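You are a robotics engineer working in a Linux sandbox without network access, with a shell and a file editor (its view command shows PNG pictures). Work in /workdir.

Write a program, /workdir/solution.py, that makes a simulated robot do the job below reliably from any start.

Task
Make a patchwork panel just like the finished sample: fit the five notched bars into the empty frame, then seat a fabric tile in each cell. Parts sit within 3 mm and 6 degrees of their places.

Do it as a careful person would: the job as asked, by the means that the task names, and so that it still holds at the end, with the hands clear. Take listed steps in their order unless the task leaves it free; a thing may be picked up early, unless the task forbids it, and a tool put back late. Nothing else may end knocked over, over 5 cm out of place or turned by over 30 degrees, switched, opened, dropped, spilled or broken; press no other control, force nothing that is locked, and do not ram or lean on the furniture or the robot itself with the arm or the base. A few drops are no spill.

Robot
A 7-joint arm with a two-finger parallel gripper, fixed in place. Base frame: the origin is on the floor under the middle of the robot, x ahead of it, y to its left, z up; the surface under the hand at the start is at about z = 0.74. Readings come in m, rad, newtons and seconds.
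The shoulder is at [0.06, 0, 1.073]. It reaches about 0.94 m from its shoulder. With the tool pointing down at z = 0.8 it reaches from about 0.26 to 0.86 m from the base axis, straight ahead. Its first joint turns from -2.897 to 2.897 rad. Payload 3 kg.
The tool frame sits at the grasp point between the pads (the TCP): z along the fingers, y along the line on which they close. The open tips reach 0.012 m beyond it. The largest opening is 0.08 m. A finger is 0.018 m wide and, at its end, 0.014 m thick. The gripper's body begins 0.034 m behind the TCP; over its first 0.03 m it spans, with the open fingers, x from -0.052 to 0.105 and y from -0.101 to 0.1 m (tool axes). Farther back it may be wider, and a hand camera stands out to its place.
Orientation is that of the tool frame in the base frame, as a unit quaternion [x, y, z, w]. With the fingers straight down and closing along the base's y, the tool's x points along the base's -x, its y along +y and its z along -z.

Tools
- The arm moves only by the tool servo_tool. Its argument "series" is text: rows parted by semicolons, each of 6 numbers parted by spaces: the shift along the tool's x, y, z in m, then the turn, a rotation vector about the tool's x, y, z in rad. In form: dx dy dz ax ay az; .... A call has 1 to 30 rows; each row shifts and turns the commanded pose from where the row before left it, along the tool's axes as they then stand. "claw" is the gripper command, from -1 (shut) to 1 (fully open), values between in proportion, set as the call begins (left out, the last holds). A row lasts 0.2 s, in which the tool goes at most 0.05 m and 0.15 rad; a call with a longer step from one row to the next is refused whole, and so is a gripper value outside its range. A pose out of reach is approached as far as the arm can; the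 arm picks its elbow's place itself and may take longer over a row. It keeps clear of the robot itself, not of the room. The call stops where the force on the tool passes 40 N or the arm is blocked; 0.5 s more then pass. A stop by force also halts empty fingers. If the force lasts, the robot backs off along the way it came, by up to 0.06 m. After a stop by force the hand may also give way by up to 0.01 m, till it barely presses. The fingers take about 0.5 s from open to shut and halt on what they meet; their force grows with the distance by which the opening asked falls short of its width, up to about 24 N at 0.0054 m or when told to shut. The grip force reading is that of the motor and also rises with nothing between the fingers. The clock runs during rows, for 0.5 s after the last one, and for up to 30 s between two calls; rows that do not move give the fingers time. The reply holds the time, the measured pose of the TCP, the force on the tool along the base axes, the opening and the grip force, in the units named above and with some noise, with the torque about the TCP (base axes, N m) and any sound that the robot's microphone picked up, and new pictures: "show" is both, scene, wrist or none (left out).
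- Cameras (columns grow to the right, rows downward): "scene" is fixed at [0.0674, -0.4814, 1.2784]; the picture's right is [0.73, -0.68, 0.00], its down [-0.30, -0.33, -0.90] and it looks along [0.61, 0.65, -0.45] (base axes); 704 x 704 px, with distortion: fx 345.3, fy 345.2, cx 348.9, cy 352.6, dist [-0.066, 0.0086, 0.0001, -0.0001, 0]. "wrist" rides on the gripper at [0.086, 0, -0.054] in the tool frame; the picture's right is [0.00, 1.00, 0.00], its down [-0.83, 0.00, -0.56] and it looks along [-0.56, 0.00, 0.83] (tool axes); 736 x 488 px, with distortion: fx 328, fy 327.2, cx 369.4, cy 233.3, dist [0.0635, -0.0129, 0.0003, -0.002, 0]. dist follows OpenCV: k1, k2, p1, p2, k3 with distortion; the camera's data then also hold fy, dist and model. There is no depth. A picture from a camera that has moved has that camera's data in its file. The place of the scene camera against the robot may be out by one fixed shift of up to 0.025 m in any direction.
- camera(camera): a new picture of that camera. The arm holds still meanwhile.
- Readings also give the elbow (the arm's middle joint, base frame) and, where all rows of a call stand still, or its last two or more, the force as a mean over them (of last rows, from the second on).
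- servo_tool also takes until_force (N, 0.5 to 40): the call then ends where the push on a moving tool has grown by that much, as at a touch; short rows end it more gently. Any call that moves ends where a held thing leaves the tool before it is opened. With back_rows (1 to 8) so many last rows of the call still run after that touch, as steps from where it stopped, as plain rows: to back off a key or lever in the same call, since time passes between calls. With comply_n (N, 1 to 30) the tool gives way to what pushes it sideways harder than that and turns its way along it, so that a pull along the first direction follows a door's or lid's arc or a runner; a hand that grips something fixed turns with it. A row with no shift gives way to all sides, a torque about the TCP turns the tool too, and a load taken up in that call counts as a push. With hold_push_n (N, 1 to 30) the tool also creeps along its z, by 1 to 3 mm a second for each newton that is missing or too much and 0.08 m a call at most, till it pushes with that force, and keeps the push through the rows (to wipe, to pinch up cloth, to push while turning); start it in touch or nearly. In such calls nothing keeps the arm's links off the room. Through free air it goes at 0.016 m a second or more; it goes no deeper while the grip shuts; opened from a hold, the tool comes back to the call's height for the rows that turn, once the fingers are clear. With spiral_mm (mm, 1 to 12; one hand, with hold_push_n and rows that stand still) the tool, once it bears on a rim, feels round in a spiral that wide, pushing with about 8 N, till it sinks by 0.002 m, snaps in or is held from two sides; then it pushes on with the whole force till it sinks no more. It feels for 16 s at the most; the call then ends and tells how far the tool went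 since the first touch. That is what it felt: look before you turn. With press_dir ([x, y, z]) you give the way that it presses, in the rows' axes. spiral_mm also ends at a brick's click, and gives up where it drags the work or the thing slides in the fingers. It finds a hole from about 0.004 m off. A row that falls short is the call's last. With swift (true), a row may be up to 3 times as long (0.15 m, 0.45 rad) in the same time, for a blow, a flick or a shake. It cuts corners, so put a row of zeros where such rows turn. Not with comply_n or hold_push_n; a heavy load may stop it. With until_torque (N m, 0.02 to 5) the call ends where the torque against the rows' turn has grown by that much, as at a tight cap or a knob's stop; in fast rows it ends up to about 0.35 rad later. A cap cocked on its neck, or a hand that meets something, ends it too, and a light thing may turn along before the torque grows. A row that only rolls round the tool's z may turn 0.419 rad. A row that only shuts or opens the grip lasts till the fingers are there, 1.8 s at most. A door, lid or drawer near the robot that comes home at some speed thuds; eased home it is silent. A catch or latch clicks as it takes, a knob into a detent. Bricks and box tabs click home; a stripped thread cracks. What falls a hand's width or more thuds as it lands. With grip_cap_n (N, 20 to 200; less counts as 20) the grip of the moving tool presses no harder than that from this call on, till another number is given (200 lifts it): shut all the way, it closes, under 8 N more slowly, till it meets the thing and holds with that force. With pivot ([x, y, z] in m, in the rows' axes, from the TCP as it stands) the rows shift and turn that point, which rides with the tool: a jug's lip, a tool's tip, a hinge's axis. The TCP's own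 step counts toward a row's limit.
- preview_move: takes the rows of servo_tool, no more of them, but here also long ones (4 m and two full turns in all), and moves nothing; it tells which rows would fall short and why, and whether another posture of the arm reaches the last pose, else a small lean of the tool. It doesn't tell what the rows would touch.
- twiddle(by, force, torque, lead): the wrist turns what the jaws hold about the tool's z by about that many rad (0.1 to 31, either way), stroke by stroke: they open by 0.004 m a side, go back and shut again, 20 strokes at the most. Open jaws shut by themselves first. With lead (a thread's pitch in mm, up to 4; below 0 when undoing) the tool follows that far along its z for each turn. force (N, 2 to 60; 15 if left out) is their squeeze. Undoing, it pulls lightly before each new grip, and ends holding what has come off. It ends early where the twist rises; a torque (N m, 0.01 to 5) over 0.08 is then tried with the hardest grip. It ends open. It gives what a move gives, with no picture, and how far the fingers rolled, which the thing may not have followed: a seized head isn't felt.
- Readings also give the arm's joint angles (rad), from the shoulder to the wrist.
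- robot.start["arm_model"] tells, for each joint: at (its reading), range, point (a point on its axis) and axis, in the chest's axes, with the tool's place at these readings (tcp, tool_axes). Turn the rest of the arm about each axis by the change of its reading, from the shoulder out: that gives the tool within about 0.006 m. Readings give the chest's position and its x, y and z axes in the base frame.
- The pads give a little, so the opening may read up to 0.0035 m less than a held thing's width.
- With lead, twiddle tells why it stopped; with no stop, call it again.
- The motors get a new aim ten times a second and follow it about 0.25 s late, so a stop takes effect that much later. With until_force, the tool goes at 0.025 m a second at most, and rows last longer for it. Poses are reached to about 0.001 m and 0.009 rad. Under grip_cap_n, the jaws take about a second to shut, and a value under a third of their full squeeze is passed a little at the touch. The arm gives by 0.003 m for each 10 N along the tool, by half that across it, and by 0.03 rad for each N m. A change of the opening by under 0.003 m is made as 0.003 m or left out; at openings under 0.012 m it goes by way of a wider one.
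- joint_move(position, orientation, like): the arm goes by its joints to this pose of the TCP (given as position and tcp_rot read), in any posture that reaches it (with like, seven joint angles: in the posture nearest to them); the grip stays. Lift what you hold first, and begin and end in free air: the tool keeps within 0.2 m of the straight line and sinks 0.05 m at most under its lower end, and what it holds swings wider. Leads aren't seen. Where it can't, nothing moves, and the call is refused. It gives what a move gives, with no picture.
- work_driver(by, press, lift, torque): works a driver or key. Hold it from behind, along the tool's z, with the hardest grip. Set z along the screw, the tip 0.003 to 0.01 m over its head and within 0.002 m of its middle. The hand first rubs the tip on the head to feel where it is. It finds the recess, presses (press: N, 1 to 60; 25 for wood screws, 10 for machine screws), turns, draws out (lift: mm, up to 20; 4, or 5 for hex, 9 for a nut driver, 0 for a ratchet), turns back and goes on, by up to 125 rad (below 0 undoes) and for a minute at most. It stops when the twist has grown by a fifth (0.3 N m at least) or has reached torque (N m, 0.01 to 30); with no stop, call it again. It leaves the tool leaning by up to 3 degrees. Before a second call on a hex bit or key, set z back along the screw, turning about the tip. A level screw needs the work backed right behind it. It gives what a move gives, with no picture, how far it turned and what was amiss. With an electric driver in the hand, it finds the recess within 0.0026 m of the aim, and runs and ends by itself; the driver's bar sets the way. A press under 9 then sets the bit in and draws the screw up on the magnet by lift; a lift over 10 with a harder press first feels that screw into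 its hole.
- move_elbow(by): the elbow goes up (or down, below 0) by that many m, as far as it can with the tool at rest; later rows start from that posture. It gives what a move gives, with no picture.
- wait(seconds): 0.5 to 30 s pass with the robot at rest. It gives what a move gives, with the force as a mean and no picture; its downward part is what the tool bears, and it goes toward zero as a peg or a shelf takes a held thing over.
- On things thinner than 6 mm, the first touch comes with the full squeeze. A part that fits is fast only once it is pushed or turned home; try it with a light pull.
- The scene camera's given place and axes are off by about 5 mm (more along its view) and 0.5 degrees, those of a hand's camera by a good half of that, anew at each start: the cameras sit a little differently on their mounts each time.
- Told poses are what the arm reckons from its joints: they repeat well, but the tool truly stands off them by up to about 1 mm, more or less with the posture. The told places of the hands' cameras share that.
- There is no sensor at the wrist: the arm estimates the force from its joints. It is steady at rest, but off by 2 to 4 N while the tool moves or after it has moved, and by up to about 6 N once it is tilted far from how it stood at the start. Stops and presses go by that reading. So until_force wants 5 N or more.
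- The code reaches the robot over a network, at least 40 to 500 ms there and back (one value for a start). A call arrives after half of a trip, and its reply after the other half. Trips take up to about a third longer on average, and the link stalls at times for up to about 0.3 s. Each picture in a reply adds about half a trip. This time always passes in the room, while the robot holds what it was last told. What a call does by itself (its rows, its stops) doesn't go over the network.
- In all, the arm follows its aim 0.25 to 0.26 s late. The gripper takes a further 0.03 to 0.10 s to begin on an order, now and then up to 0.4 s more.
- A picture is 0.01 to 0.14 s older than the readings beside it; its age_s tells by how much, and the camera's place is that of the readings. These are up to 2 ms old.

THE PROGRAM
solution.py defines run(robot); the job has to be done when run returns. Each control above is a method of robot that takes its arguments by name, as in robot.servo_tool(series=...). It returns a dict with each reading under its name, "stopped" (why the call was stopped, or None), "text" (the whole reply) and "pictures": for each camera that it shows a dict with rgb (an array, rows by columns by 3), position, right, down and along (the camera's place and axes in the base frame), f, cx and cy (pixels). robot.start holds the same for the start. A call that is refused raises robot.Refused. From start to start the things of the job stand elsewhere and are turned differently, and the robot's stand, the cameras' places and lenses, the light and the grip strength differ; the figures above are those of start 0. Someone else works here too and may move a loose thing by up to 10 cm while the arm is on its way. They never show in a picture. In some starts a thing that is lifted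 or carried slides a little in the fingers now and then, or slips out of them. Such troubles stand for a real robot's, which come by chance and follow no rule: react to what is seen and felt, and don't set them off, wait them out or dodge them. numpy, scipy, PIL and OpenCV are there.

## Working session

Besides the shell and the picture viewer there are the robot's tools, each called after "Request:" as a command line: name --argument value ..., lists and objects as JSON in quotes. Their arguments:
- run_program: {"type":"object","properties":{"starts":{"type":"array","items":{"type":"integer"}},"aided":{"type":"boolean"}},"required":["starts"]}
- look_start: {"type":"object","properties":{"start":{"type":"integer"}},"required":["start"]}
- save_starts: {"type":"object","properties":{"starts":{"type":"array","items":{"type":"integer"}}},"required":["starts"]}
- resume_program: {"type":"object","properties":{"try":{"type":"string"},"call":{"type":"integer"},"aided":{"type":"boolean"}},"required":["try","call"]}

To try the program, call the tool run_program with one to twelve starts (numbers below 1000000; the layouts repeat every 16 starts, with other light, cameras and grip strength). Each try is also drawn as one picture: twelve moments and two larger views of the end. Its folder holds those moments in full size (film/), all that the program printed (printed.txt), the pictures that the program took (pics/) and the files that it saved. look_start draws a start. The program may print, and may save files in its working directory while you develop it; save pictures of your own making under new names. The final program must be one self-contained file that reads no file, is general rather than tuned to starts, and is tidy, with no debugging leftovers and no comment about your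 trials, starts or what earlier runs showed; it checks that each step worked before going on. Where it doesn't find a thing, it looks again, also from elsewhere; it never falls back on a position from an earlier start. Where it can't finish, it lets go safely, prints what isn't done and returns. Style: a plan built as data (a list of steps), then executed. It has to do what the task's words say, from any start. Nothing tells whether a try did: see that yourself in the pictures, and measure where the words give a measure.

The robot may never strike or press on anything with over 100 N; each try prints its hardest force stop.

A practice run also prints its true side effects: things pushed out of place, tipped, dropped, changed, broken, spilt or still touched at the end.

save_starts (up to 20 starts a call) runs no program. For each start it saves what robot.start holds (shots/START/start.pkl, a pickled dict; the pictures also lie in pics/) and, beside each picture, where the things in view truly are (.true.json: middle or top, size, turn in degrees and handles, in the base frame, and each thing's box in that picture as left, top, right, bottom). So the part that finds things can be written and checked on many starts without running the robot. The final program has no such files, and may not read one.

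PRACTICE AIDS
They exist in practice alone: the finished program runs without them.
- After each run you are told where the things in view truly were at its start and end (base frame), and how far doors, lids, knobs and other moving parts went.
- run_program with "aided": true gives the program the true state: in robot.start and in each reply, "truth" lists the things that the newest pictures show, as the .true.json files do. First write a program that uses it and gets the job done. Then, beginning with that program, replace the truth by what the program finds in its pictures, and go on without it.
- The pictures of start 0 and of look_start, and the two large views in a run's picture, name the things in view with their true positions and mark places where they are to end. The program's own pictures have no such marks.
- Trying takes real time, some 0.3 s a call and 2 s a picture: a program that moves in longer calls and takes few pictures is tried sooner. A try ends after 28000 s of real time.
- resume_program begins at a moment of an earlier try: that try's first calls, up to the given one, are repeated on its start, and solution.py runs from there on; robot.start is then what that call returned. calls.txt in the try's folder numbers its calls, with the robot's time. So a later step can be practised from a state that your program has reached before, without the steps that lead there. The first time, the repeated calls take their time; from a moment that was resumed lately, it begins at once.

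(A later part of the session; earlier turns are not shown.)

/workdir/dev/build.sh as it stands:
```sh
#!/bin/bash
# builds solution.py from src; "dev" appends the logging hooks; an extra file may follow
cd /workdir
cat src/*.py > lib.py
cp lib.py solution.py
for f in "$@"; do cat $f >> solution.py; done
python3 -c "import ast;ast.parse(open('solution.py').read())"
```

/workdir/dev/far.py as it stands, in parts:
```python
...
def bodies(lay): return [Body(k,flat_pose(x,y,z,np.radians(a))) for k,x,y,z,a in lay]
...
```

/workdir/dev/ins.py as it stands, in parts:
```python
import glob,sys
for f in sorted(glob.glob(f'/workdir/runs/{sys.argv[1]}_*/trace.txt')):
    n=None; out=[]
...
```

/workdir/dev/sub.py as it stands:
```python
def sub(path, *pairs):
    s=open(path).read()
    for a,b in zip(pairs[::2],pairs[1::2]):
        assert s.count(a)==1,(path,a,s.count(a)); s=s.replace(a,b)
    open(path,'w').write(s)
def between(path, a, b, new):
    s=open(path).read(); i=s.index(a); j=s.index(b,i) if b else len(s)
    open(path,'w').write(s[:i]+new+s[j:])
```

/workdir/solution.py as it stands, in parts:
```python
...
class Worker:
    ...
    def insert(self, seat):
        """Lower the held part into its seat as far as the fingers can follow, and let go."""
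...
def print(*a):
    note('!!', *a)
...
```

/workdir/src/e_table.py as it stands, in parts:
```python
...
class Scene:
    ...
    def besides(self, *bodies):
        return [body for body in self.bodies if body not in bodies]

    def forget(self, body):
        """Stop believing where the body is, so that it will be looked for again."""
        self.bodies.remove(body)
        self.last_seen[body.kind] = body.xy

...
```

View /tmp/a.png

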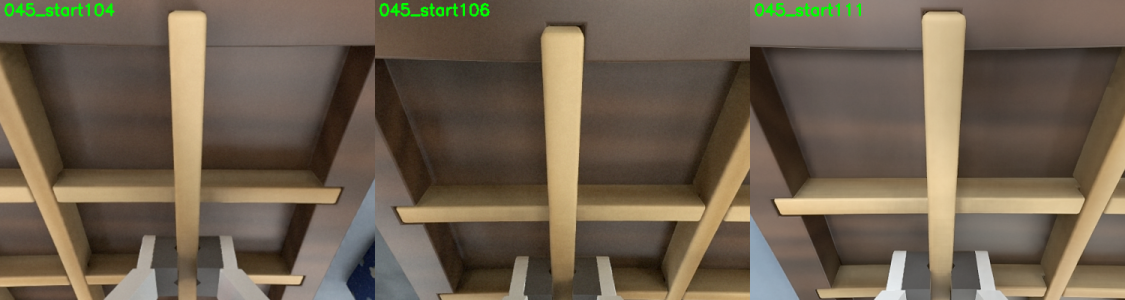

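View /workdir/runs/045_start111/film.png

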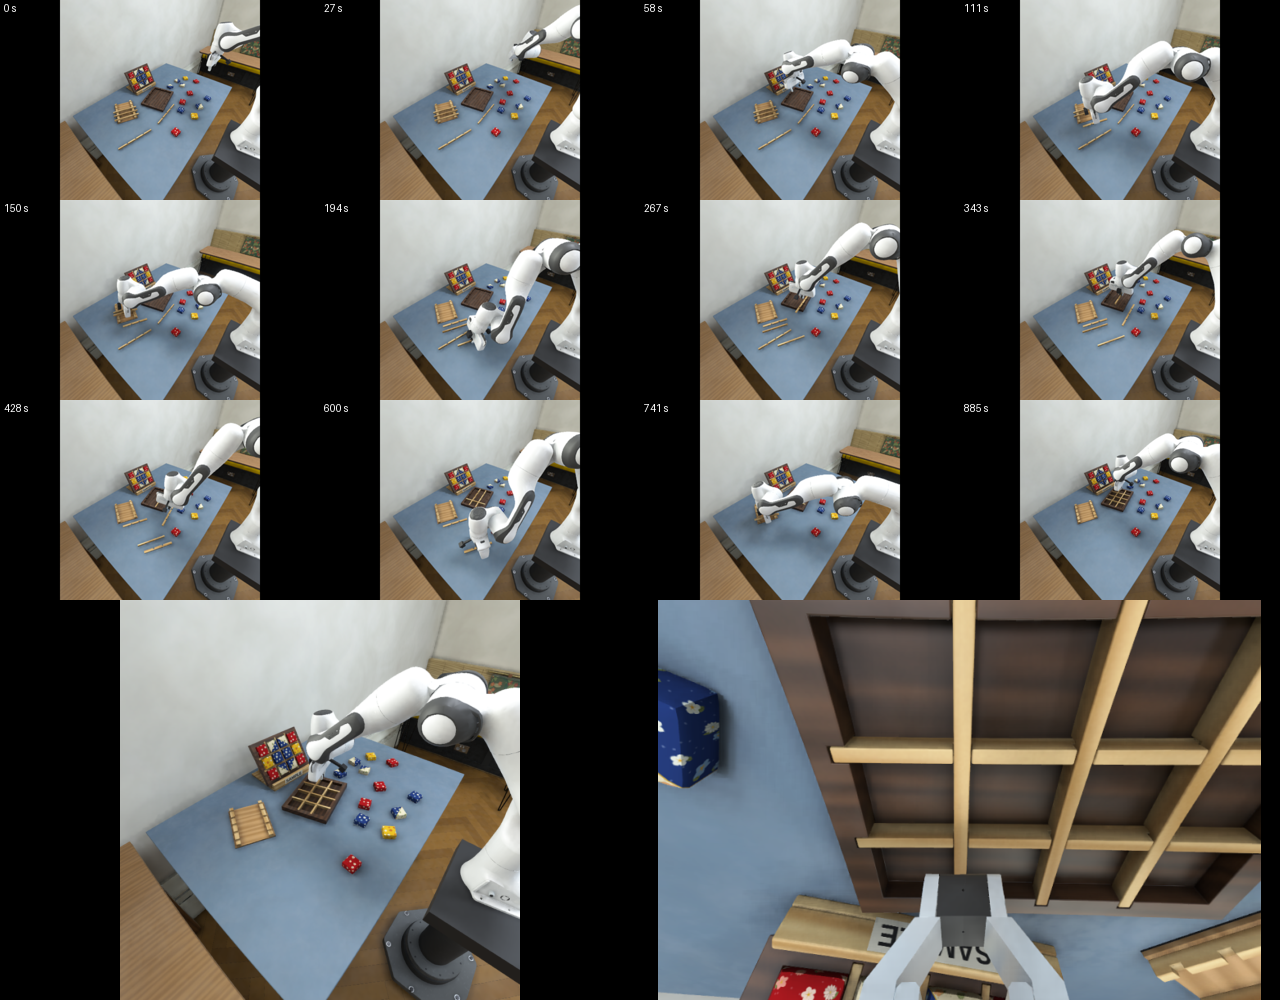

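```bash
cd /workdir && cp -r src bak/src_045 && cat src/c_view.py src/d_fit.py src/f_arm.py
```

```text
# ------------------------------------------------------------------ pictures

OTHER, TABLE, DARK, WOOD, CREAM, RED, YELLOW, BLUE, HIDDEN = range(9)


def tool_pose(reply):
    return pose(reply["position"], Rotation.from_quat(reply["tcp_rot"]).as_matrix())


def told_camera_pose(picture):
    axes = np.array([picture["right"], picture["down"], picture["along"]]).T
    return pose(picture["position"], Rotation.from_matrix(axes).as_matrix())


class Eye:
    """What is known about the hand camera: its mount and the table's tint in it."""

    def __init__(self, reply):
        self.told_mount = inverse(tool_pose(reply)) @ told_camera_pose(reply["pictures"]["wrist"])
        self.mount = self.told_mount.copy()
        self.tint = np.zeros(2)

    def learn_tint(self, views):
        """The commonest colour within reach of the arm is the table's."""
        spots = grid(np.arange(0.3, 0.9, 0.01), np.arange(-0.4, 0.4, 0.01), [TABLE_Z])
        tints = np.concatenate([view.sample(view.chroma(), spots[view.shows(spots)]) for view in views])
        counts, a, b = np.histogram2d(*tints.T, bins=100, range=[(-1, 1), (-1, 1)])
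        i, j = np.unravel_index(cv2.GaussianBlur(counts, (0, 0), 1).argmax(), counts.shape)
        self.tint = np.median(tints[np.hypot(*(tints - (a[i] + 0.01, b[j] + 0.01)).T) < 0.08], axis=0)


class View:
    """A picture of the hand camera with the pose that it was taken from."""

    def __init__(self, reply, eye):
        self.picture, self.eye = reply["pictures"]["wrist"], eye
        self.tool = told_camera_pose(self.picture) @ inverse(eye.told_mount)
        self.fingers = Boxes.joined([finger_boxes(reply["gripper_width"]), HAND.chosen([0])]).grown(0.0015)
        self.image = cv2.GaussianBlur(np.asarray(self.picture["rgb"], np.float32), (0, 0), 0.7)
        self._materials = None

    @property
    def camera(self):
        return self.tool @ self.eye.mount

    def project(self, points):
        local = apply(inverse(self.camera), points)
        depth = np.maximum(local[..., 2], 1e-4)
        x, y = local[..., 0] / depth, local[..., 1] / depth
        k1, k2, p1, p2, k3 = self.picture.get("dist", np.zeros(5))
        r2 = np.minimum(x * x + y * y, 2.5)
        radial = 1 + r2 * (k1 + r2 * (k2 + r2 * k3))
        xy = np.clip(x * y, -2, 2)
        u = x * radial + 2 * p1 * xy + p2 * (r2 + 2 * np.minimum(x * x, 2.5))
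        v = y * radial + 2 * p2 * xy + p1 * (r2 + 2 * np.minimum(y * y, 2.5))
        return np.stack([self.picture["f"] * u + self.picture["cx"],
                         self.picture.get("fy", self.picture["f"]) * v + self.picture["cy"]], -1)

    def shows(self, points, screens=NOTHING, border=3):
        """Which points are in the picture and hidden neither by the fingers nor by the screens."""
        pixels = self.project(points)
        seen = ((pixels > border) & (pixels < np.array(self.image.shape[1::-1]) - 1 - border)).all(1)
        blocks = Boxes.joined([self.fingers.moved(self.tool), screens])
        seen[seen] = ~blocks.hide(self.camera[:3, 3], points[seen])
        return seen

    def sample(self, image, points):
        pixels = np.rint(self.project(points)).astype(int)
        return image[np.clip(pixels[..., 1], 0, image.shape[0] - 1), np.clip(pixels[..., 0], 0, image.shape[1] - 1)]

    def chroma(self):
        """log(red / green) and log(blue / green): these hardly change with the shade."""
        logs = np.log(cv2.GaussianBlur(self.image, (0, 0), 0.8) + 8)
        return logs[..., ::2] - logs[..., 1:2]

    def materials(self, screens):
        """For each pixel its material; HIDDEN at the border, the fingers and the screens."""
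        if self._materials is None:
            a, b = np.moveaxis(self.chroma() - self.eye.tint, 2, 0)
            warmth, pink, glaring = a - b, a + b, self.image[..., 1] > 210
            rules = {RED: (a > 0.75) & (b > -0.55), YELLOW: b < np.where(glaring, -0.65, -0.95), BLUE: warmth < -0.3,
                     TABLE: (abs(warmth) < 0.16) & (abs(pink) < 0.14), DARK: (warmth > 0.2) & (pink > -0.02) & ~glaring,
                     WOOD: warmth > 0.56, CREAM: (warmth > 0.3) | glaring}
            self._materials = np.select(list(rules.values()), list(rules), OTHER).astype(np.uint8)
        result, camera = self._materials.copy(), self.camera
        result[[0, -1]] = result[:, [0, -1]] = HIDDEN
        for points in Boxes.joined([self.fingers.moved(self.tool), screens]).lattice(9):
            local = apply(inverse(camera), points)
            points = points[np.hypot(local[:, 0], local[:, 1]) < 3 * local[:, 2]]
            if len(points):
                cv2.fillConvexPoly(result, cv2.convexHull(np.int32(np.rint(self.project(points)))), HIDDEN)
        return result

    def faces(self, points):
        """Which points of the table lie near enough and steeply enough below the camera."""
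        offset = self.camera[:3, 3] - points
        return np.hypot(offset[..., 0], offset[..., 1]) < 1.25 * offset[..., 2]


# ------------------------------------------------------------ fitting shapes

# How far a pose may be off: shifts along, then turns about the body's x, y, z.
ON_TABLE = np.array([0.01, 0.01, 1e-5, 1e-5, 1e-5, 0.2])
NEAR_TABLE = np.array([0.01, 0.01, 0.001, 0.004, 0.004, 0.2])
ANYWHERE = np.array([0.01, 0.01, 0.005, 0.03, 0.03, 0.2])
PROFILE_STEP = 0.5


def visible_edges(body, view, screens):
    """The body's edge samples that show in the view: their weights, pixels and
    directions there, and how far they move across these as the body moves."""
    shape, matrix = body.shape, body.pose_in(view)
    ray = unit(apply(inverse(matrix), view.camera[:3, 3]) - shape.point)
    first, second = (ray * shape.first).sum(1), (ray * shape.second).sum(1)
    outline = (first > 0) != (second > 0)
    crease = (np.minimum(first, second) > 0.2) & (not shape.outline_only)
    middle, grazing = unit(shape.first + shape.second), unit(np.cross(shape.tangent, ray))
    grazing *= np.sign((grazing * middle).sum(1))[:, None]
    local = shape.point + shape.rounding * (np.where(outline[:, None], grazing, middle) - shape.first - shape.second)
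    blocks = Boxes.joined([screens.grown(-0.0004), shape.boxes.moved(matrix).grown(-0.0004 - shape.rounding / 2)])
    used = (outline | crease) & (abs((ray * shape.tangent).sum(1)) < 0.96)
    front, back = np.where(first[:, None] > 0, (shape.first, shape.second), (shape.second, shape.first))
    on_face = shape.point + 0.0015 * unit(front * (front * back).sum(1, keepdims=True) - back)
    for points in (local, on_face):
        used[used] = view.shows(apply(matrix, points[used]), blocks)
    local = local[used]
    pixels = view.project(apply(matrix, local))
    slopes = np.stack([view.project(apply(matrix, local + 1e-5 * axis)) - pixels for axis in np.eye(3)], 2) / 1e-5
    along = unit(np.einsum("nij,nj->ni", slopes, shape.tangent[used]))
    shift = np.einsum("ni,nij->nj", along[:, ::-1] * (-1, 1), slopes)
    return shape.weight[used], pixels, along, np.c_[shift, np.cross(local, shift)]


def contrast_across(view, pixels, along, offsets):
    if not len(pixels):
        return np.zeros((0, len(offsets)))
    line = pixels[:, None] + offsets[:, None] * along[:, None, ::-1] * (-1, 1)
    profile = sum(cv2.remap(view.image, np.float32(line + side * along[:, None]), None, cv2.INTER_LINEAR,
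                            borderMode=cv2.BORDER_REPLICATE) for side in (-1.5, 0, 1.5)) / 3
    brightness = np.linalg.norm(profile.mean(1), axis=1)[:, None] + 40
    return np.linalg.norm(np.gradient(profile, PROFILE_STEP, axis=1), axis=2) / brightness


class Trace:
    """A body's edges in some views, with the contrast found across each of them."""

    def __init__(self, body, views, screens, reach):
        weights, pixels, along, jacobians = zip(*(visible_edges(body, view, screens) for view in views))
        self.weight, self.jacobian = np.concatenate(weights), np.concatenate(jacobians)
        count = int(np.ceil(reach(self.jacobian) / PROFILE_STEP)) + 2
        self.offsets = PROFILE_STEP * np.arange(-count, count + 1)
        self.contrast = np.concatenate([contrast_across(*edges, self.offsets) for edges in zip(views, pixels, along)])

    def nearest_edges(self):
        """For each sample: the offset of the likeliest edge in pixels, and whether there is one."""
        before, here, after = self.contrast[:, :-2], self.contrast[:, 1:-1], self.contrast[:, 2:]
        offsets = self.offsets[1:-1]
        score = np.where((here > before) & (here >= after), here, 0) * np.exp(-(offsets / offsets[-1]) ** 2)
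        rows, best = np.arange(len(score)), score.argmax(1)
        a, b, c = before[rows, best], here[rows, best], after[rows, best]
        found = (score[rows, best] > 0) & (b > 0.018)
        return offsets[best] + PROFILE_STEP * np.where(found, (a - c) / np.minimum(a - 2 * b + c, -1e-9) / 2, 0), found


def search_once(body, views, screens, spans):
    """Move the body to the pose within the spans (a twist) whose edges meet the most contrast.

    The range is cut in three along each axis, again and again, keeping the
    pieces that could still hold the best pose.  Returns the evidence for it.
    """
    trace = Trace(body, views, screens, lambda jacobian: min(80, np.max(abs(jacobian) @ spans, initial=1)))
    if len(trace.weight) < 12:
        return 0.0
    some = slice(None, None, 1 + len(trace.weight) // 300)
    jacobian = trace.jacobian[some] / PROFILE_STEP
    evidence = (trace.contrast / (trace.contrast + 0.12) - 0.17)[some] * trace.weight[some, None]
    twists, rows, middle = np.zeros((1, 6)), np.arange(len(jacobian)), len(trace.offsets) // 2
    while True:
        cut = abs(jacobian).max(0) * spans > 1
        spans = np.where(cut, spans / 3, 0)
        twists = (twists[:, None] + 2 * spans * grid(*((0, -1, 1) if axis else [0] for axis in cut))).reshape(-1, 6)
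        radii, bound = np.int32(abs(jacobian) @ spans), evidence.copy()
        for radius in np.unique(radii):
            bound[radii == radius] = cv2.dilate(evidence[radii == radius], np.ones((1, 2 * radius + 1), np.uint8))
        votes = bound[rows, np.clip(np.rint(twists @ jacobian.T).astype(int) + middle, 0, 2 * middle)].sum(1)
        twists = twists[np.argsort(-votes, kind="stable")[:200]]
        if not cut.any():
            body.pose = body.pose @ twist_pose(twists[0])
            return votes.max() * some.step


def search_pose(body, views, screens, spans):
    """Search widely, then closely, since the edges' motion is only taken as linear."""
    search_once(body, views, screens, spans)
    return search_once(body, views, screens, 0.25 * spans)


def refine_pose(body, views, screens, leeway):
    """Fit the body's edges to the picture; returns the share of them that were found in place."""
    start = body.pose
    for pixels in (4, 3, 2, 2):
        trace = Trace(body, views, screens, lambda _: pixels)
        offsets, found = trace.nearest_edges()
        if found.sum() < 12:
            body.pose = start
            return 0.0
        jacobian, offsets = trace.jacobian[found], offsets[found]
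        drift, twist, stiffness = pose_twist(inverse(start) @ body.pose), np.zeros(6), np.diag(4 / leeway ** 2)
        for scale in np.geomspace(pixels / 2, pixels / 5, 6):
            weighted = jacobian.T / (1 + ((offsets - jacobian @ twist) / scale) ** 2)
            twist = np.linalg.solve(weighted @ jacobian + stiffness, weighted @ offsets - stiffness @ drift)
        body.pose = body.pose @ twist_pose(twist)
    return np.sum(abs(offsets - jacobian @ twist) < 1) / len(found)


def fit_pose(body, view, screens, leeway=ON_TABLE, shift=0.006, turn=0.05):
    """Search over the table's plane, then refine; returns the share of edges found in place."""
    search_pose(body, [view], screens, np.array([shift, shift, 0, 0, 0, turn]))
    return refine_pose(body, [view], screens, leeway)


def calibrate_mount(eye, frame, views, screens):
    """Find the camera's mount and the frame's pose on which views from several sides agree."""
    def unpack(x):
        return eye.told_mount @ twist_pose(x[:6]), flat_pose(x[6], x[7], TABLE_Z, x[8])

    def errors(x):
        mount, place = unpack(x)
        misfits = [pose_twist(inverse(place) @ tool @ mount @ seen) / np.repeat([0.0004, 0.002], 3)
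                   for tool, seen in sightings]
        return np.concatenate([*misfits, x[:6] / np.repeat([0.004, 0.006], 3)])

    for shift, turn in ((0.02, 0.04), (0.01, 0.03), (0.003, 0.01)):
        sightings = []
        for view in views:
            seen = Body(frame.kind, frame.pose)
            search_pose(seen, [view], screens, np.array([shift, shift, 0.7 * shift, 0, 0, turn]))
            if refine_pose(seen, [view], screens, ANYWHERE) > 0.75:
                sightings.append((view.tool, inverse(view.camera) @ seen.pose))
        if sightings:
            guess = np.r_[np.zeros(6), frame.xy, yaw_of(frame.pose)]
            eye.mount, frame.pose = unpack(least_squares(errors, guess, x_scale=0.001, loss="soft_l1").x)
    if len(sightings) < max(4, 0.7 * len(views)):
        raise Trouble("the views of the frame do not agree")


# ----------------------------------------------------------------------- arm

SHOULDER = np.array([0.06, 0.0, 1.073])
UPPER_ARM, FOREARM, WRIST_LENGTH, WRIST_OFFSET = 0.3266, 0.3928, 0.207, 0.088
TURN_RANGE = np.radians([-105, 198])
DOWN = pose(rotation=np.diag([-1.0, 1.0, -1.0]))
# Paces: the longest shift and turn in one row.
FAST, STEADY, SLOW, TOUCH, CREEP = (0.045, 0.14), (0.021, 0.07), (0.004, 0.02), (0.002, 0.02), (0.001, 0.02)
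FULL_OPENING, FINGER_TIP = 0.08, 0.012
MARGIN, SPARE_REACH, UPRIGHT_REACH, LEAST_SPAN = 0.013, 0.003, 0.796, 0.24


def hand_pose(position, yaw, lean=0.0, roll=0.0):
    """Fingers down and the camera looking toward yaw; a lean tips the fingers to the camera's side."""
    angles = np.stack(np.broadcast_arrays(yaw, lean, roll), -1)
    return pose(position, Rotation.from_euler("ZYX", angles).as_matrix()) @ DOWN


def radius_of(matrix):
    return np.linalg.norm(matrix[:2, 3] - SHOULDER[:2])


def to_polar(tool):
    """Radius, bearing, height, turn against the bearing, lean and roll."""
    x, y = tool[:2, 3] - SHOULDER[:2]
    yaw, lean, roll = Rotation.from_matrix((tool @ DOWN)[:3, :3]).as_euler("ZYX")
    bearing, middle = np.arctan2(y, x), TURN_RANGE.mean()
    return np.array([radius_of(tool), bearing, tool[2, 3], wrap(yaw - bearing - middle) + middle, lean, roll])


def from_polar(polar):
    radius, bearing, z, turn, lean, roll = polar
    return hand_pose((SHOULDER[0] + radius * np.cos(bearing), radius * np.sin(bearing), z), bearing + turn, lean, roll)


def raised(matrix, height):
    return pose((0, 0, height)) @ matrix


def wrist_place(tool):
    """How far the wrist is from the shoulder, and the angle from that line to the fingers."""
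    fingers = tool[:3, 2]
    wrist = tool[:3, 3] - WRIST_LENGTH * fingers - SHOULDER
    along, across = wrist @ fingers, np.linalg.norm(np.cross(wrist, fingers)) - WRIST_OFFSET
    return np.hypot(along, across), np.arctan2(across, along)


def spare_reach(tool):
    """How much farther the arm could stretch with the hand turned like this."""
    return UPPER_ARM + FOREARM - wrist_place(tool)[0]


def reachable(tool, spare=SPARE_REACH):
    """Within the arm's span and the wrist's turn and bend, and with the fingers not pointing far back."""
    span, angle = wrist_place(tool)
    if not LEAST_SPAN < span < UPPER_ARM + FOREARM - spare:
        return False
    _, bearing, _, turn, _, _ = to_polar(tool)
    bend = angle - np.arccos((FOREARM ** 2 + span ** 2 - UPPER_ARM ** 2) / (2 * FOREARM * span))
    outward = tool[:2, 2] @ (np.cos(bearing), np.sin(bearing))
    return TURN_RANGE[0] < turn < TURN_RANGE[1] and bend > -0.3 and outward > -0.55


def routes(start, goal):
    """Ways up, across and down to the goal, each a list of poses: ever higher, and ever nearer to the robot."""
    start, end = to_polar(start), to_polar(goal)
    for lift, radius in itertools.product((0, 0.02, 0.05, 0.1, 0.17, 0.24), (0.9, 0.74, 0.62)):
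        corners = np.array([start, start, end, end])
        corners[:, 2] = np.maximum(corners[:, 2], min(start[2], end[2]) + lift)
        corners[1:3, 2] = corners[:, 2].max()
        corners[1:3, 0] = np.minimum(corners[1:3, 0], radius)
        route = []
        for a, b in zip(corners, corners[1:]):
            change = b - a
            shift = np.linalg.norm(change[:3] * (1, max(a[0], b[0]), 1))
            turn = abs(change[1] + change[3]) + abs(change[4]) + abs(change[5])
            route += list(np.linspace(a, b, int(np.ceil(max(shift / 0.04, turn / 0.13))), endpoint=False))
        yield [from_polar(polar) for polar in (*route, corners[-1])]


def hand_boxes(opening):
    return Boxes.joined([finger_boxes(opening), HAND.grown(0.004)])


def clearance(tools, carried, obstacles):
    """The least gap between what rides on the tool and the obstacles or the table."""
    boxes = Boxes.joined([carried.moved(tool) for tool in tools])
    return min(boxes.lattice()[..., 2].min() - TABLE_Z, boxes.gaps(obstacles).min(initial=1))


class Arm:
    """Moves the tool through poses in the base frame and keeps the latest readings."""

    def __init__(self, robot):
        self.robot, self.reply = robot, robot.start
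        self.aim = self.tool
        self.opening = self.width

    @property
    def tool(self):
        return tool_pose(self.reply)

    @property
    def width(self):
        return self.reply["gripper_width"]

    def servo(self, rows, **options):
        series = "; ".join(" ".join(f"{number:.6f}" for number in row) for row in rows)
        self.reply = self.robot.servo_tool(series=series, **options)
        return self.reply["stopped"] or "out of reach" in self.reply["text"]

    def follow(self, goals, pace=FAST, rest=0, **options):
        """Go straight from pose to pose; returns False if the move was cut short."""
        poses = [self.aim]
        for goal in goals:
            start, step = poses[-1], pose_twist(inverse(poses[-1]) @ goal)
            count = int(np.ceil(max(np.linalg.norm(step[:3]) / pace[0], np.linalg.norm(step[3:]) / pace[1], 1e-9)))
            poses += [start @ twist_pose(step * (k + 1) / count) for k in range(count)]
        rows = [pose_twist(inverse(a) @ b) for a, b in zip(poses, poses[1:])] + [np.zeros(6)] * rest
        for first in range(0, len(rows), 30):
            if self.servo(rows[first:first + 30], **options):
                self.aim = self.tool
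                return False
        self.aim = poses[-1]
        return True

    def move(self, *goals, pace=FAST, **options):
        """Like follow, but a stop is trouble, and the tool then backs off upward."""
        if not self.follow(goals, pace, **options):
            reason = self.reply["stopped"] or "out of reach"
            self.follow([raised(self.aim, 0.02)], STEADY)
            raise Trouble(f"the arm was stopped: {reason}")

    def settle(self, goal, shift=0.0007, turn=0.008):
        """Trim the aim until the measured pose is near the goal."""
        for _ in range(3):
            error = pose_twist(inverse(self.tool) @ goal)
            if np.linalg.norm(error[:3]) < shift and np.linalg.norm(error[3:]) < turn:
                break
            self.move(self.aim @ twist_pose(error), pace=STEADY, rest=1)

    def lower(self, z, force, pace=TOUCH):
        """Feel down toward this height; a touch counts only if the tool gets no farther after it."""
        for _ in range(3):
            before = self.tool[2, 3]
            arrived = self.follow([raised(self.aim, z - before)], pace, until_force=force)
            if arrived or self.tool[2, 3] > before - 0.0015:
                break

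    def unload(self):
        """Raise the aim to where the tool is held up, so that it does not spring down when the fingers open."""
        height = self.tool[2, 3] - self.aim[2, 3]
        if height > 0.0005:
            self.move(raised(self.aim, height), pace=SLOW)

    def set_opening(self, opening):
        self.opening = opening
        self.servo([np.zeros(6)] * 2, claw=2 * opening / FULL_OPENING - 1)

    def rise(self, carried, obstacles):
        """Go straight up until what rides on the tool is clear of everything."""
        height = next((height for height in np.arange(0, 0.2, 0.005)
                       if clearance([raised(self.aim, height)], carried, obstacles) > MARGIN), 0)
        if height:
            self.move(raised(self.aim, height), pace=SLOW)

    def travel(self, goal, carried, obstacles, pace):
        """Rise, cross above everything in the way, and come down on the goal."""
        self.rise(carried, obstacles)
        margin = min(clearance([goal], carried, obstacles) - 0.001, MARGIN)
        for route in routes(self.aim, goal):
            if min(map(spare_reach, route)) > 0.001 and clearance(route, carried, obstacles) > margin > 0:
                self.move(*route, goal, pace=pace, rest=1)
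                if abs(self.reply["joint angles"][2]) > 0.5:
                    self.reply = self.robot.move_elbow(by=0.3)
                    self.aim = self.tool
                return
        raise Trouble("no free way there")
```

```bash
cd /workdir && python3 - <<'E'
import sys; sys.path.insert(0,'dev')
from sub import *
sub('src/e_table.py',"        self.bodies.remove(body)\n","        self.bodies = self.besides(body)\n")
E
dev/build.sh && python3 - <<'E'
import ast,re,builtins,collections
s=open('/workdir/solution.py').read(); t=ast.parse(s)
print(len(s.splitlines()),'lines; long:',[i+1 for i,l in enumerate(s.splitlines()) if len(l)>120], 'trailing ws:',[i+1 for i,l in enumerate(s.splitlines()) if l!=l.rstrip()])
loads=collections.Counter(n.id for n in ast.walk(t) if isinstance(n,ast.Name) and isinstance(n.ctx,ast.Load))
attrs=collections.Counter(n.attr for n in ast.walk(t) if isinstance(n,ast.Attribute) and isinstance(n.ctx,ast.Load))
stores={n.id for n in ast.walk(t) if isinstance(n,ast.Name) and isinstance(n.ctx,ast.Store)}
defs={n.name for n in ast.walk(t) if isinstance(n,(ast.FunctionDef,ast.ClassDef))}
args={n.arg for n in ast.walk(t) if isinstance(n,ast.arg)}
imps={(a.asname or a.name) for n in ast.walk(t) if isinstance(n,(ast.Import,ast.ImportFrom)) for a in n.names}
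exc={n.name for n in ast.walk(t) if isinstance(n,ast.ExceptHandler)}
print('unused',[n for n in stores|defs|imps if not loads[n] and not attrs[n] and not n.startswith('_')])
print('undefined',[n for n in loads if n not in stores|defs|args|imps|exc and not hasattr(builtins,n)])
print('unused attrs',{n.attr for n in ast.walk(t) if isinstance(n,ast.Attribute) and isinstance(n.ctx,ast.Store) and not attrs[n.attr]})
for f in ast.walk(t):
    if isinstance(f,ast.FunctionDef):
        L={n.id for n in ast.walk(f) if isinstance(n,ast.Name) and isinstance(n.ctx,ast.Load)}
        S={n.id for n in ast.walk(f) if isinstance(n,ast.Name) and isinstance(n.ctx,ast.Store)}|{a.arg for a in f.args.args}
        u=[x for x in S-L if x not in('_','self')]
        if u: print(f.name,u)
print(re.findall(r'.*(?:open\(|truth|pickle|print\(|sleep).*',s))
E
python3 -c "import solution"; cp -r src bak/src_046; cp solution.py bak/solution_046.py; df -h /workdir | tail -1
```

```text
1926 lines; long: [] trailing ws: []
unused ['run']
undefined []
unused attrs set()
['            print(f"{name}: {trouble}")', '        print("The panel is finished.")', '        print(f"Stopped: {trouble}. Not done: {undone or \'the last check\'}.")']
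/dev/vda        252G   20G   62G  25% /
```

Request:
run_program --starts '[200,201,202,203,204,205,206,207,208,209,210,211]'

```text
start 200: the program ran to its end; ended at 1127 s after 629 calls; force stops 0; side effects: none; picture: runs/046_start200/film.png
truly, at the start (base frame, m): empty panel frame middle [0.634, -0.057, 0.752], turned -91.0 degrees; long lattice bar middle [0.826, 0.26, 0.747], turned -89.0 degrees; long lattice bar middle [0.719, 0.207, 0.762], turned -88.0 degrees; short lattice bar middle [0.679, 0.205, 0.762], turned -88.0 degrees; short lattice bar middle [0.639, 0.204, 0.762], turned -88.0 degrees; short lattice bar middle [0.599, 0.202, 0.762], turned -88.0 degrees; red fabric tile middle [0.407, -0.39, 0.752], turned -41.0 degrees; two-colour fabric tile middle [0.771, -0.431, 0.752], turned 175.0 degrees; two-colour fabric tile middle [0.412, -0.109, 0.752], turned -95.0 degrees; red fabric tile middle [0.64, -0.322, 0.752], turned 104.0 degrees; yellow fabric tile middle [0.424, 0.171, 0.752], turned 70.0 degrees; blue fabric tile middle [0.899, -0.239, 0.752], turned 146.0 degrees; blue fabric tile middle [0.485, 0.349, 0.752], turned -106.0 degrees; yellow fabric tile middle [0.747, -0.277, 0.752], turned -158.0 degrees; red fabric tile middle [0.562, -0.385, 0.752], turned -23.0 degrees; two-colour fabric tile middle [0.385, -0.203, 0.752], turned -81.0 degrees
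truly, at the end (base frame, m): 
red tile in row 1, column 4: the fingers did not close on the part
The panel is finished.

start 201: the program ran to its end; ended at 831 s after 527 calls; force stops 0; side effects: none; picture: runs/046_start201/film.png
truly, at the start (base frame, m): empty panel frame middle [0.681, -0.055, 0.752], turned -7.0 degrees; long lattice bar middle [0.834, 0.212, 0.762], turned -97.0 degrees; long lattice bar middle [0.899, 0.249, 0.747], turned -88.0 degrees; short lattice bar middle [0.755, 0.221, 0.762], turned -97.0 degrees; short lattice bar middle [0.715, 0.226, 0.762], turned -97.0 degrees; short lattice bar middle [0.676, 0.231, 0.762], turned -97.0 degrees; red fabric tile middle [0.809, -0.253, 0.752], turned -141.0 degrees; two-colour fabric tile middle [0.713, -0.232, 0.752], turned 110.0 degrees; two-colour fabric tile middle [0.426, -0.387, 0.752], turned 135.0 degrees; red fabric tile middle [0.436, -0.162, 0.752], turned -69.0 degrees; yellow fabric tile middle [0.595, 0.375, 0.752], turned 140.0 degrees; blue fabric tile middle [0.475, -0.086, 0.752], turned 0.0 degrees; blue fabric tile middle [0.34, 0.209, 0.752], turned -155.0 degrees; yellow fabric tile middle [0.659, -0.368, 0.752], turned -17.0 degrees; red fabric tile middle [0.754, -0.363, 0.752], turned -79.0 degrees; two-colour fabric tile middle [0.622, -0.255, 0.752], turned -119.0 degrees
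truly, at the end (base frame, m): 
The panel is finished.

start 202: the program ran to its end; ended at 1179 s after 602 calls; force stops 0; side effects: none; picture: runs/046_start202/film.png
truly, at the start (base frame, m): empty panel frame middle [0.675, -0.016, 0.752], turned -175.0 degrees; long lattice bar middle [0.867, 0.306, 0.762], turned -100.0 degrees; long lattice bar middle [0.828, 0.314, 0.762], turned -100.0 degrees; short lattice bar middle [0.789, 0.321, 0.762], turned -100.0 degrees; short lattice bar middle [0.749, 0.328, 0.762], turned -100.0 degrees; short lattice bar middle [0.71, 0.335, 0.762], turned -100.0 degrees; red fabric tile middle [0.442, 0.104, 0.752], turned -161.0 degrees; two-colour fabric tile middle [0.347, -0.257, 0.752], turned 85.0 degrees; two-colour fabric tile middle [0.873, -0.251, 0.752], turned -29.0 degrees; red fabric tile middle [0.52, -0.232, 0.752], turned -160.0 degrees; yellow fabric tile middle [0.451, 0.324, 0.752], turned -159.0 degrees; blue fabric tile middle [0.624, -0.425, 0.752], turned -123.0 degrees; blue fabric tile middle [0.619, 0.518, 0.752], turned 30.0 degrees; yellow fabric tile middle [0.695, -0.188, 0.752], turned -5.0 degrees; red fabric tile middle [0.487, -0.392, 0.752], turned 127.0 degrees; two-colour fabric tile middle [0.777, -0.222, 0.752], turned 40.0 degrees
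truly, at the end (base frame, m): 
two-colour tile in row 3, column 3: the fingers did not close on the part
two-colour tile in row 3, column 3: the arm was stopped: stopped in row 8: the held thing left the tool; the commanded pose is now the measured one
The panel is finished.

start 203: the program ran to its end; ended at 840 s after 514 calls; force stops 0; side effects: none; picture: runs/046_start203/film.png
truly, at the start (base frame, m): empty panel frame middle [0.673, 0.105, 0.752], turned 15.0 degrees; long lattice bar middle [0.849, 0.364, 0.747], turned -125.0 degrees; long lattice bar middle [0.433, 0.26, 0.747], turned 1.0 degrees; short lattice bar middle [0.691, 0.37, 0.762], turned -90.0 degrees; short lattice bar middle [0.651, 0.37, 0.762], turned -90.0 degrees; short lattice bar middle [0.611, 0.37, 0.762], turned -90.0 degrees; red fabric tile middle [0.438, -0.071, 0.752], turned -139.0 degrees; two-colour fabric tile middle [0.792, -0.215, 0.752], turned 97.0 degrees; two-colour fabric tile middle [0.699, -0.417, 0.752], turned 147.0 degrees; red fabric tile middle [0.713, -0.165, 0.752], turned 142.0 degrees; yellow fabric tile middle [0.448, 0.32, 0.752], turned -58.0 degrees; blue fabric tile middle [0.635, -0.143, 0.752], turned 5.0 degrees; blue fabric tile middle [0.417, 0.188, 0.752], turned 101.0 degrees; yellow fabric tile middle [0.444, -0.238, 0.752], turned 95.0 degrees; red fabric tile middle [0.598, -0.254, 0.752], turned -150.0 degrees; two-colour fabric tile middle [0.863, -0.304, 0.752], turned 0.0 degrees
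truly, at the end (base frame, m): 
The panel is finished.

start 204: the program ran to its end; ended at 848 s after 550 calls; force stops 0; side effects: none; picture: runs/046_start204/film.png
truly, at the start (base frame, m): empty panel frame middle [0.477, 0.027, 0.752], turned 57.0 degrees; long lattice bar middle [0.765, 0.326, 0.762], turned -84.0 degrees; long lattice bar middle [0.725, 0.322, 0.762], turned -84.0 degrees; short lattice bar middle [0.686, 0.318, 0.762], turned -84.0 degrees; short lattice bar middle [0.646, 0.313, 0.762], turned -84.0 degrees; short lattice bar middle [0.606, 0.309, 0.762], turned -84.0 degrees; red fabric tile middle [0.685, -0.016, 0.752], turned 153.0 degrees; two-colour fabric tile middle [0.671, -0.352, 0.752], turned 85.0 degrees; two-colour fabric tile middle [0.484, -0.183, 0.752], turned 61.0 degrees; red fabric tile middle [0.764, -0.437, 0.752], turned 151.0 degrees; yellow fabric tile middle [0.468, 0.28, 0.752], turned 77.0 degrees; blue fabric tile middle [0.377, -0.205, 0.752], turned 122.0 degrees; blue fabric tile middle [0.569, 0.471, 0.752], turned -86.0 degrees; yellow fabric tile middle [0.864, -0.26, 0.752], turned -128.0 degrees; red fabric tile middle [0.776, -0.137, 0.752], turned 6.0 degrees; two-colour fabric tile middle [0.472, -0.335, 0.752], turned 48.0 degrees
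truly, at the end (base frame, m): 
yellow tile in row 2, column 4: the arm was stopped: stopped in row 2: the held thing left the tool; the commanded pose is now the measured one
The panel is finished.

start 205: the program ran to its end; ended at 798 s after 461 calls; force stops 0; side effects: none; picture: runs/046_start205/film.png
truly, at the start (base frame, m): empty panel frame middle [0.628, 0.029, 0.752], turned 162.0 degrees; long lattice bar middle [0.74, 0.322, 0.762], turned -85.0 degrees; long lattice bar middle [0.7, 0.318, 0.762], turned -85.0 degrees; short lattice bar middle [0.661, 0.315, 0.762], turned -85.0 degrees; short lattice bar middle [0.621, 0.312, 0.762], turned -85.0 degrees; short lattice bar middle [0.581, 0.308, 0.762], turned -85.0 degrees; red fabric tile middle [0.779, -0.232, 0.752], turned -57.0 degrees; two-colour fabric tile middle [0.664, -0.171, 0.752], turned -122.0 degrees; two-colour fabric tile middle [0.566, -0.206, 0.752], turned -96.0 degrees; red fabric tile middle [0.695, -0.297, 0.752], turned 122.0 degrees; yellow fabric tile middle [0.385, 0.383, 0.752], turned 32.0 degrees; blue fabric tile middle [0.693, -0.402, 0.752], turned -5.0 degrees; blue fabric tile middle [0.604, 0.48, 0.752], turned 116.0 degrees; yellow fabric tile middle [0.411, -0.354, 0.752], turned 98.0 degrees; red fabric tile middle [0.611, -0.352, 0.752], turned 54.0 degrees; two-colour fabric tile middle [0.615, -0.278, 0.752], turned -87.0 degrees
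truly, at the end (base frame, m): 
The panel is finished.

start 206: the program ran to its end; ended at 962 s after 547 calls; force stops 0; side effects: none; picture: runs/046_start206/film.png
truly, at the start (base frame, m): empty panel frame middle [0.724, -0.064, 0.752], turned -90.0 degrees; long lattice bar middle [0.723, 0.239, 0.762], turned -86.0 degrees; long lattice bar middle [0.684, 0.236, 0.762], turned -86.0 degrees; short lattice bar middle [0.644, 0.233, 0.762], turned -86.0 degrees; short lattice bar middle [0.604, 0.23, 0.762], turned -86.0 degrees; short lattice bar middle [0.564, 0.227, 0.762], turned -86.0 degrees; red fabric tile middle [0.678, -0.302, 0.752], turned 26.0 degrees; two-colour fabric tile middle [0.819, -0.346, 0.752], turned -100.0 degrees; two-colour fabric tile middle [0.669, -0.454, 0.752], turned -90.0 degrees; red fabric tile middle [0.402, -0.191, 0.752], turned -174.0 degrees; yellow fabric tile middle [0.614, 0.371, 0.752], turned -26.0 degrees; blue fabric tile middle [0.57, -0.367, 0.752], turned -172.0 degrees; blue fabric tile middle [0.908, 0.106, 0.752], turned 92.0 degrees; yellow fabric tile middle [0.572, -0.499, 0.752], turned -170.0 degrees; red fabric tile middle [0.504, -0.156, 0.752], turned -110.0 degrees; two-colour fabric tile middle [0.487, -0.251, 0.752], turned 72.0 degrees
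truly, at the end (base frame, m): 
The panel is finished.

start 207: the program ran to its end; ended at 1030 s after 556 calls; force stops 0; side effects: none; picture: runs/046_start207/film.png
truly, at the start (base frame, m): empty panel frame middle [0.739, 0.045, 0.752], turned -74.0 degrees; long lattice bar middle [0.597, 0.436, 0.747], turned -104.0 degrees; long lattice bar middle [0.577, 0.136, 0.747], turned 96.0 degrees; short lattice bar middle [0.842, 0.326, 0.762], turned -118.0 degrees; short lattice bar middle [0.806, 0.345, 0.762], turned -118.0 degrees; short lattice bar middle [0.771, 0.363, 0.762], turned -118.0 degrees; red fabric tile middle [0.557, -0.196, 0.752], turned 136.0 degrees; two-colour fabric tile middle [0.759, -0.162, 0.752], turned -101.0 degrees; two-colour fabric tile middle [0.412, -0.092, 0.752], turned 140.0 degrees; red fabric tile middle [0.548, -0.05, 0.752], turned -72.0 degrees; yellow fabric tile middle [0.396, 0.027, 0.752], turned 36.0 degrees; blue fabric tile middle [0.399, -0.232, 0.752], turned 79.0 degrees; blue fabric tile middle [0.508, 0.04, 0.752], turned 94.0 degrees; yellow fabric tile middle [0.721, -0.399, 0.752], turned -134.0 degrees; red fabric tile middle [0.603, -0.419, 0.752], turned -27.0 degrees; two-colour fabric tile middle [0.761, -0.297, 0.752], turned -12.0 degrees
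truly, at the end (base frame, m): 
red tile in row 3, column 1: the part is not where it was
The panel is finished.

start 208: the program ran to its end; ended at 1008 s after 579 calls; force stops 0; side effects: none; picture: runs/046_start208/film.png
truly, at the start (base frame, m): empty panel frame middle [0.671, 0.051, 0.752], turned -84.0 degrees; long lattice bar middle [0.767, 0.216, 0.747], turned -1.0 degrees; long lattice bar middle [0.724, 0.381, 0.762], turned -92.0 degrees; short lattice bar middle [0.684, 0.383, 0.762], turned -92.0 degrees; short lattice bar middle [0.644, 0.384, 0.762], turned -92.0 degrees; short lattice bar middle [0.604, 0.386, 0.762], turned -92.0 degrees; red fabric tile middle [0.512, -0.323, 0.752], turned -147.0 degrees; two-colour fabric tile middle [0.483, -0.128, 0.752], turned 163.0 degrees; two-colour fabric tile middle [0.648, -0.149, 0.752], turned 127.0 degrees; red fabric tile middle [0.537, -0.215, 0.752], turned -29.0 degrees; yellow fabric tile middle [0.408, 0.3, 0.752], turned 22.0 degrees; blue fabric tile middle [0.865, -0.121, 0.752], turned -108.0 degrees; blue fabric tile middle [0.43, 0.406, 0.752], turned -1.0 degrees; yellow fabric tile middle [0.338, -0.086, 0.752], turned -165.0 degrees; red fabric tile middle [0.468, -0.012, 0.752], turned -57.0 degrees; two-colour fabric tile middle [0.503, 0.194, 0.752], turned 129.0 degrees
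truly, at the end (base frame, m): empty panel frame middle [0.671, 0.051, 0.752], turned -84.0 degrees; long lattice bar middle [0.643, 0.048, 0.757], turned -84.0 degrees; long lattice bar middle [0.7, 0.054, 0.757], turned -84.0 degrees; short lattice bar middle [0.677, -0.005, 0.757], turned -174.0 degrees; short lattice bar middle [0.671, 0.052, 0.757], turned -174.0 degrees; short lattice bar middle [0.665, 0.108, 0.757], turned -174.0 degrees; red fabric tile middle [0.623, -0.04, 0.762], turned -174.0 degrees; two-colour fabric tile middle [0.617, 0.018, 0.762], turned -174.0 degrees; two-colour fabric tile middle [0.611, 0.074, 0.762], turned 96.0 degrees; red fabric tile middle [0.72, 0.143, 0.762], turned 5.0 degrees; yellow fabric tile middle [0.68, -0.034, 0.762], turned 6.0 degrees; blue fabric tile middle [0.668, 0.08, 0.762], turned -84.0 degrees; blue fabric tile middle [0.674, 0.023, 0.762], turned 6.0 degrees; yellow fabric tile middle [0.662, 0.137, 0.762], turned -174.0 degrees; red fabric tile middle [0.605, 0.131, 0.762], turned -84.0 degrees; two-colour fabric tile middle [0.731, 0.028, 0.762], turned -84.0 degrees
red tile in row 1, column 1: the arm was stopped: stopped in row 2: the held thing left the tool; the commanded pose is now the measured one
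The panel is finished.

start 209: the program ran to its end; ended at 999 s after 599 calls; force stops 0; side effects: none; picture: runs/046_start209/film.png
truly, at the start (base frame, m): empty panel frame middle [0.634, 0.037, 0.752], turned -92.0 degrees; long lattice bar middle [0.795, 0.339, 0.751], turned -149.0 degrees; long lattice bar middle [0.675, 0.32, 0.762], turned -90.0 degrees; short lattice bar middle [0.635, 0.319, 0.762], turned -90.0 degrees; short lattice bar middle [0.595, 0.319, 0.762], turned -90.0 degrees; short lattice bar middle [0.555, 0.319, 0.762], turned -90.0 degrees; red fabric tile middle [0.494, -0.374, 0.752], turned 96.0 degrees; two-colour fabric tile middle [0.701, -0.305, 0.752], turned 151.0 degrees; two-colour fabric tile middle [0.571, -0.258, 0.752], turned -146.0 degrees; red fabric tile middle [0.901, -0.164, 0.752], turned -8.0 degrees; yellow fabric tile middle [0.591, 0.45, 0.752], turned 97.0 degrees; blue fabric tile middle [0.474, -0.14, 0.752], turned 139.0 degrees; blue fabric tile middle [0.379, 0.241, 0.752], turned 96.0 degrees; yellow fabric tile middle [0.3, -0.135, 0.752], turned 95.0 degrees; red fabric tile middle [0.788, -0.108, 0.752], turned -13.0 degrees; two-colour fabric tile middle [0.723, -0.208, 0.752], turned 111.0 degrees
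truly, at the end (base frame, m): 
short bar 3: the arm was stopped: stopped in row 6: the held thing left the tool; the commanded pose is now the measured one
The panel is finished.

start 210: the program ran to its end; ended at 950 s after 533 calls; force stops 0; side effects: none; picture: runs/046_start210/film.png
truly, at the start (base frame, m): empty panel frame middle [0.71, 0.17, 0.752], turned -90.0 degrees; long lattice bar middle [0.608, 0.325, 0.747], turned 4.0 degrees; long lattice bar middle [0.566, 0.602, 0.747], turned -7.0 degrees; short lattice bar middle [0.723, 0.445, 0.762], turned -95.0 degrees; short lattice bar middle [0.684, 0.448, 0.762], turned -95.0 degrees; short lattice bar middle [0.644, 0.452, 0.762], turned -95.0 degrees; red fabric tile middle [0.648, -0.033, 0.752], turned -145.0 degrees; two-colour fabric tile middle [0.758, -0.135, 0.752], turned -109.0 degrees; two-colour fabric tile middle [0.611, -0.149, 0.752], turned -84.0 degrees; red fabric tile middle [0.871, -0.119, 0.752], turned -82.0 degrees; yellow fabric tile middle [0.542, 0.416, 0.752], turned 65.0 degrees; blue fabric tile middle [0.438, 0.056, 0.752], turned -168.0 degrees; blue fabric tile middle [0.545, 0.094, 0.752], turned -6.0 degrees; yellow fabric tile middle [0.589, -0.248, 0.752], turned 101.0 degrees; red fabric tile middle [0.778, -0.269, 0.752], turned 56.0 degrees; two-colour fabric tile middle [0.511, -0.074, 0.752], turned -91.0 degrees
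truly, at the end (base frame, m): 
The panel is finished.

start 211: the program ran to its end; ended at 1094 s after 542 calls; force stops 0; side effects: none; picture: runs/046_start211/film.png
truly, at the start (base frame, m): empty panel frame middle [0.663, 0.109, 0.752], turned 0.0 degrees; long lattice bar middle [0.725, 0.366, 0.762], turned -85.0 degrees; long lattice bar middle [0.768, 0.378, 0.747], turned 104.0 degrees; short lattice bar middle [0.645, 0.36, 0.762], turned -85.0 degrees; short lattice bar middle [0.606, 0.357, 0.762], turned -85.0 degrees; short lattice bar middle [0.566, 0.353, 0.762], turned -85.0 degrees; red fabric tile middle [0.668, -0.099, 0.752], turned 33.0 degrees; two-colour fabric tile middle [0.469, -0.072, 0.752], turned 47.0 degrees; two-colour fabric tile middle [0.72, -0.18, 0.752], turned 161.0 degrees; red fabric tile middle [0.836, -0.221, 0.752], turned -159.0 degrees; yellow fabric tile middle [0.476, 0.196, 0.752], turned -105.0 degrees; blue fabric tile middle [0.799, -0.377, 0.752], turned 3.0 degrees; blue fabric tile middle [0.52, 0.526, 0.752], turned -24.0 degrees; yellow fabric tile middle [0.737, -0.29, 0.752], turned 174.0 degrees; red fabric tile middle [0.445, -0.247, 0.752], turned 70.0 degrees; two-colour fabric tile middle [0.555, -0.059, 0.752], turned -134.0 degrees
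truly, at the end (base frame, m): 
The panel is finished.
```

```bash
cd /workdir && ls runs/046_start200; ls runs/046_start200/pics | tail -4; ls runs/046_start200/film | tail -4; cat dev/final.py
```

```text
calls.txt
film
film.png
pics
printed.txt
solution.py
670_wrist.json
670_wrist.png
682_wrist.json
682_wrist.png
08_704s.png
09_912s.png
10_1011s.png
11_1127s.png
# python3 dev/final.py RUNNO : the last wrist picture of each try
import sys; sys.path.insert(0,'dev')
from data import *
ims=[]
for d in sorted(glob.glob(f'runs/{sys.argv[1]}_*')):
    L=pickle.load(open(d+'/log.pkl','rb')); p=[r['pictures']['wrist']['rgb'] for n,k,r in L if 'wrist' in r.get('pictures',{})][-1]
    im=(255*(cv2.imdecode(np.frombuffer(p,'u1'),1)/255.)**.75).astype('u1')[:400,118:618].copy(); cv2.putText(im,d[5:],(5,20),0,.7,(0,255,0),2); ims.append(im)
tile_images(ims,min(4,len(ims)),sc=.75)
```

```bash
cd /workdir && cat > dev/ends.py <<'E'
# python3 dev/ends.py RUNNO : the last wrist picture that each try took (plain builds)
import sys,glob,cv2,numpy as np
ims=[]
for d in sorted(glob.glob(f'/workdir/runs/{sys.argv[1]}_*')):
    p=sorted(glob.glob(d+'/pics/*_wrist.png'),key=lambda f:int(f.split('/')[-1].split('_')[0]))[-1]
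    im=(255*(cv2.imread(p)/255.)**.75).astype('u1')[:400,118:618].copy(); cv2.putText(im,d.split('/')[-1],(5,20),0,.7,(0,255,0),2); ims.append(im)
while len(ims)%4: ims.append(ims[0]*0)
cv2.imwrite('/tmp/a.png',cv2.resize(np.vstack([np.hstack(ims[i:i+4]) for i in range(0,len(ims),4)]),None,fx=.8,fy=.8,interpolation=cv2.INTER_AREA))
E
python3 dev/ends.py 046; ls runs/046_start200/pics | wc -l;  ls runs/046_start200/pics | sort -n | tail -6; tail -3 runs/046_start200/calls.txt | cut -c1-200
```

```text
306
668_wrist.json
668_wrist.png
670_wrist.json
670_wrist.png
682_wrist.json
682_wrist.png
627 1123.7 s servo_tool
628 1126.2 s servo_tool
629 1127.1 s servo_tool
```

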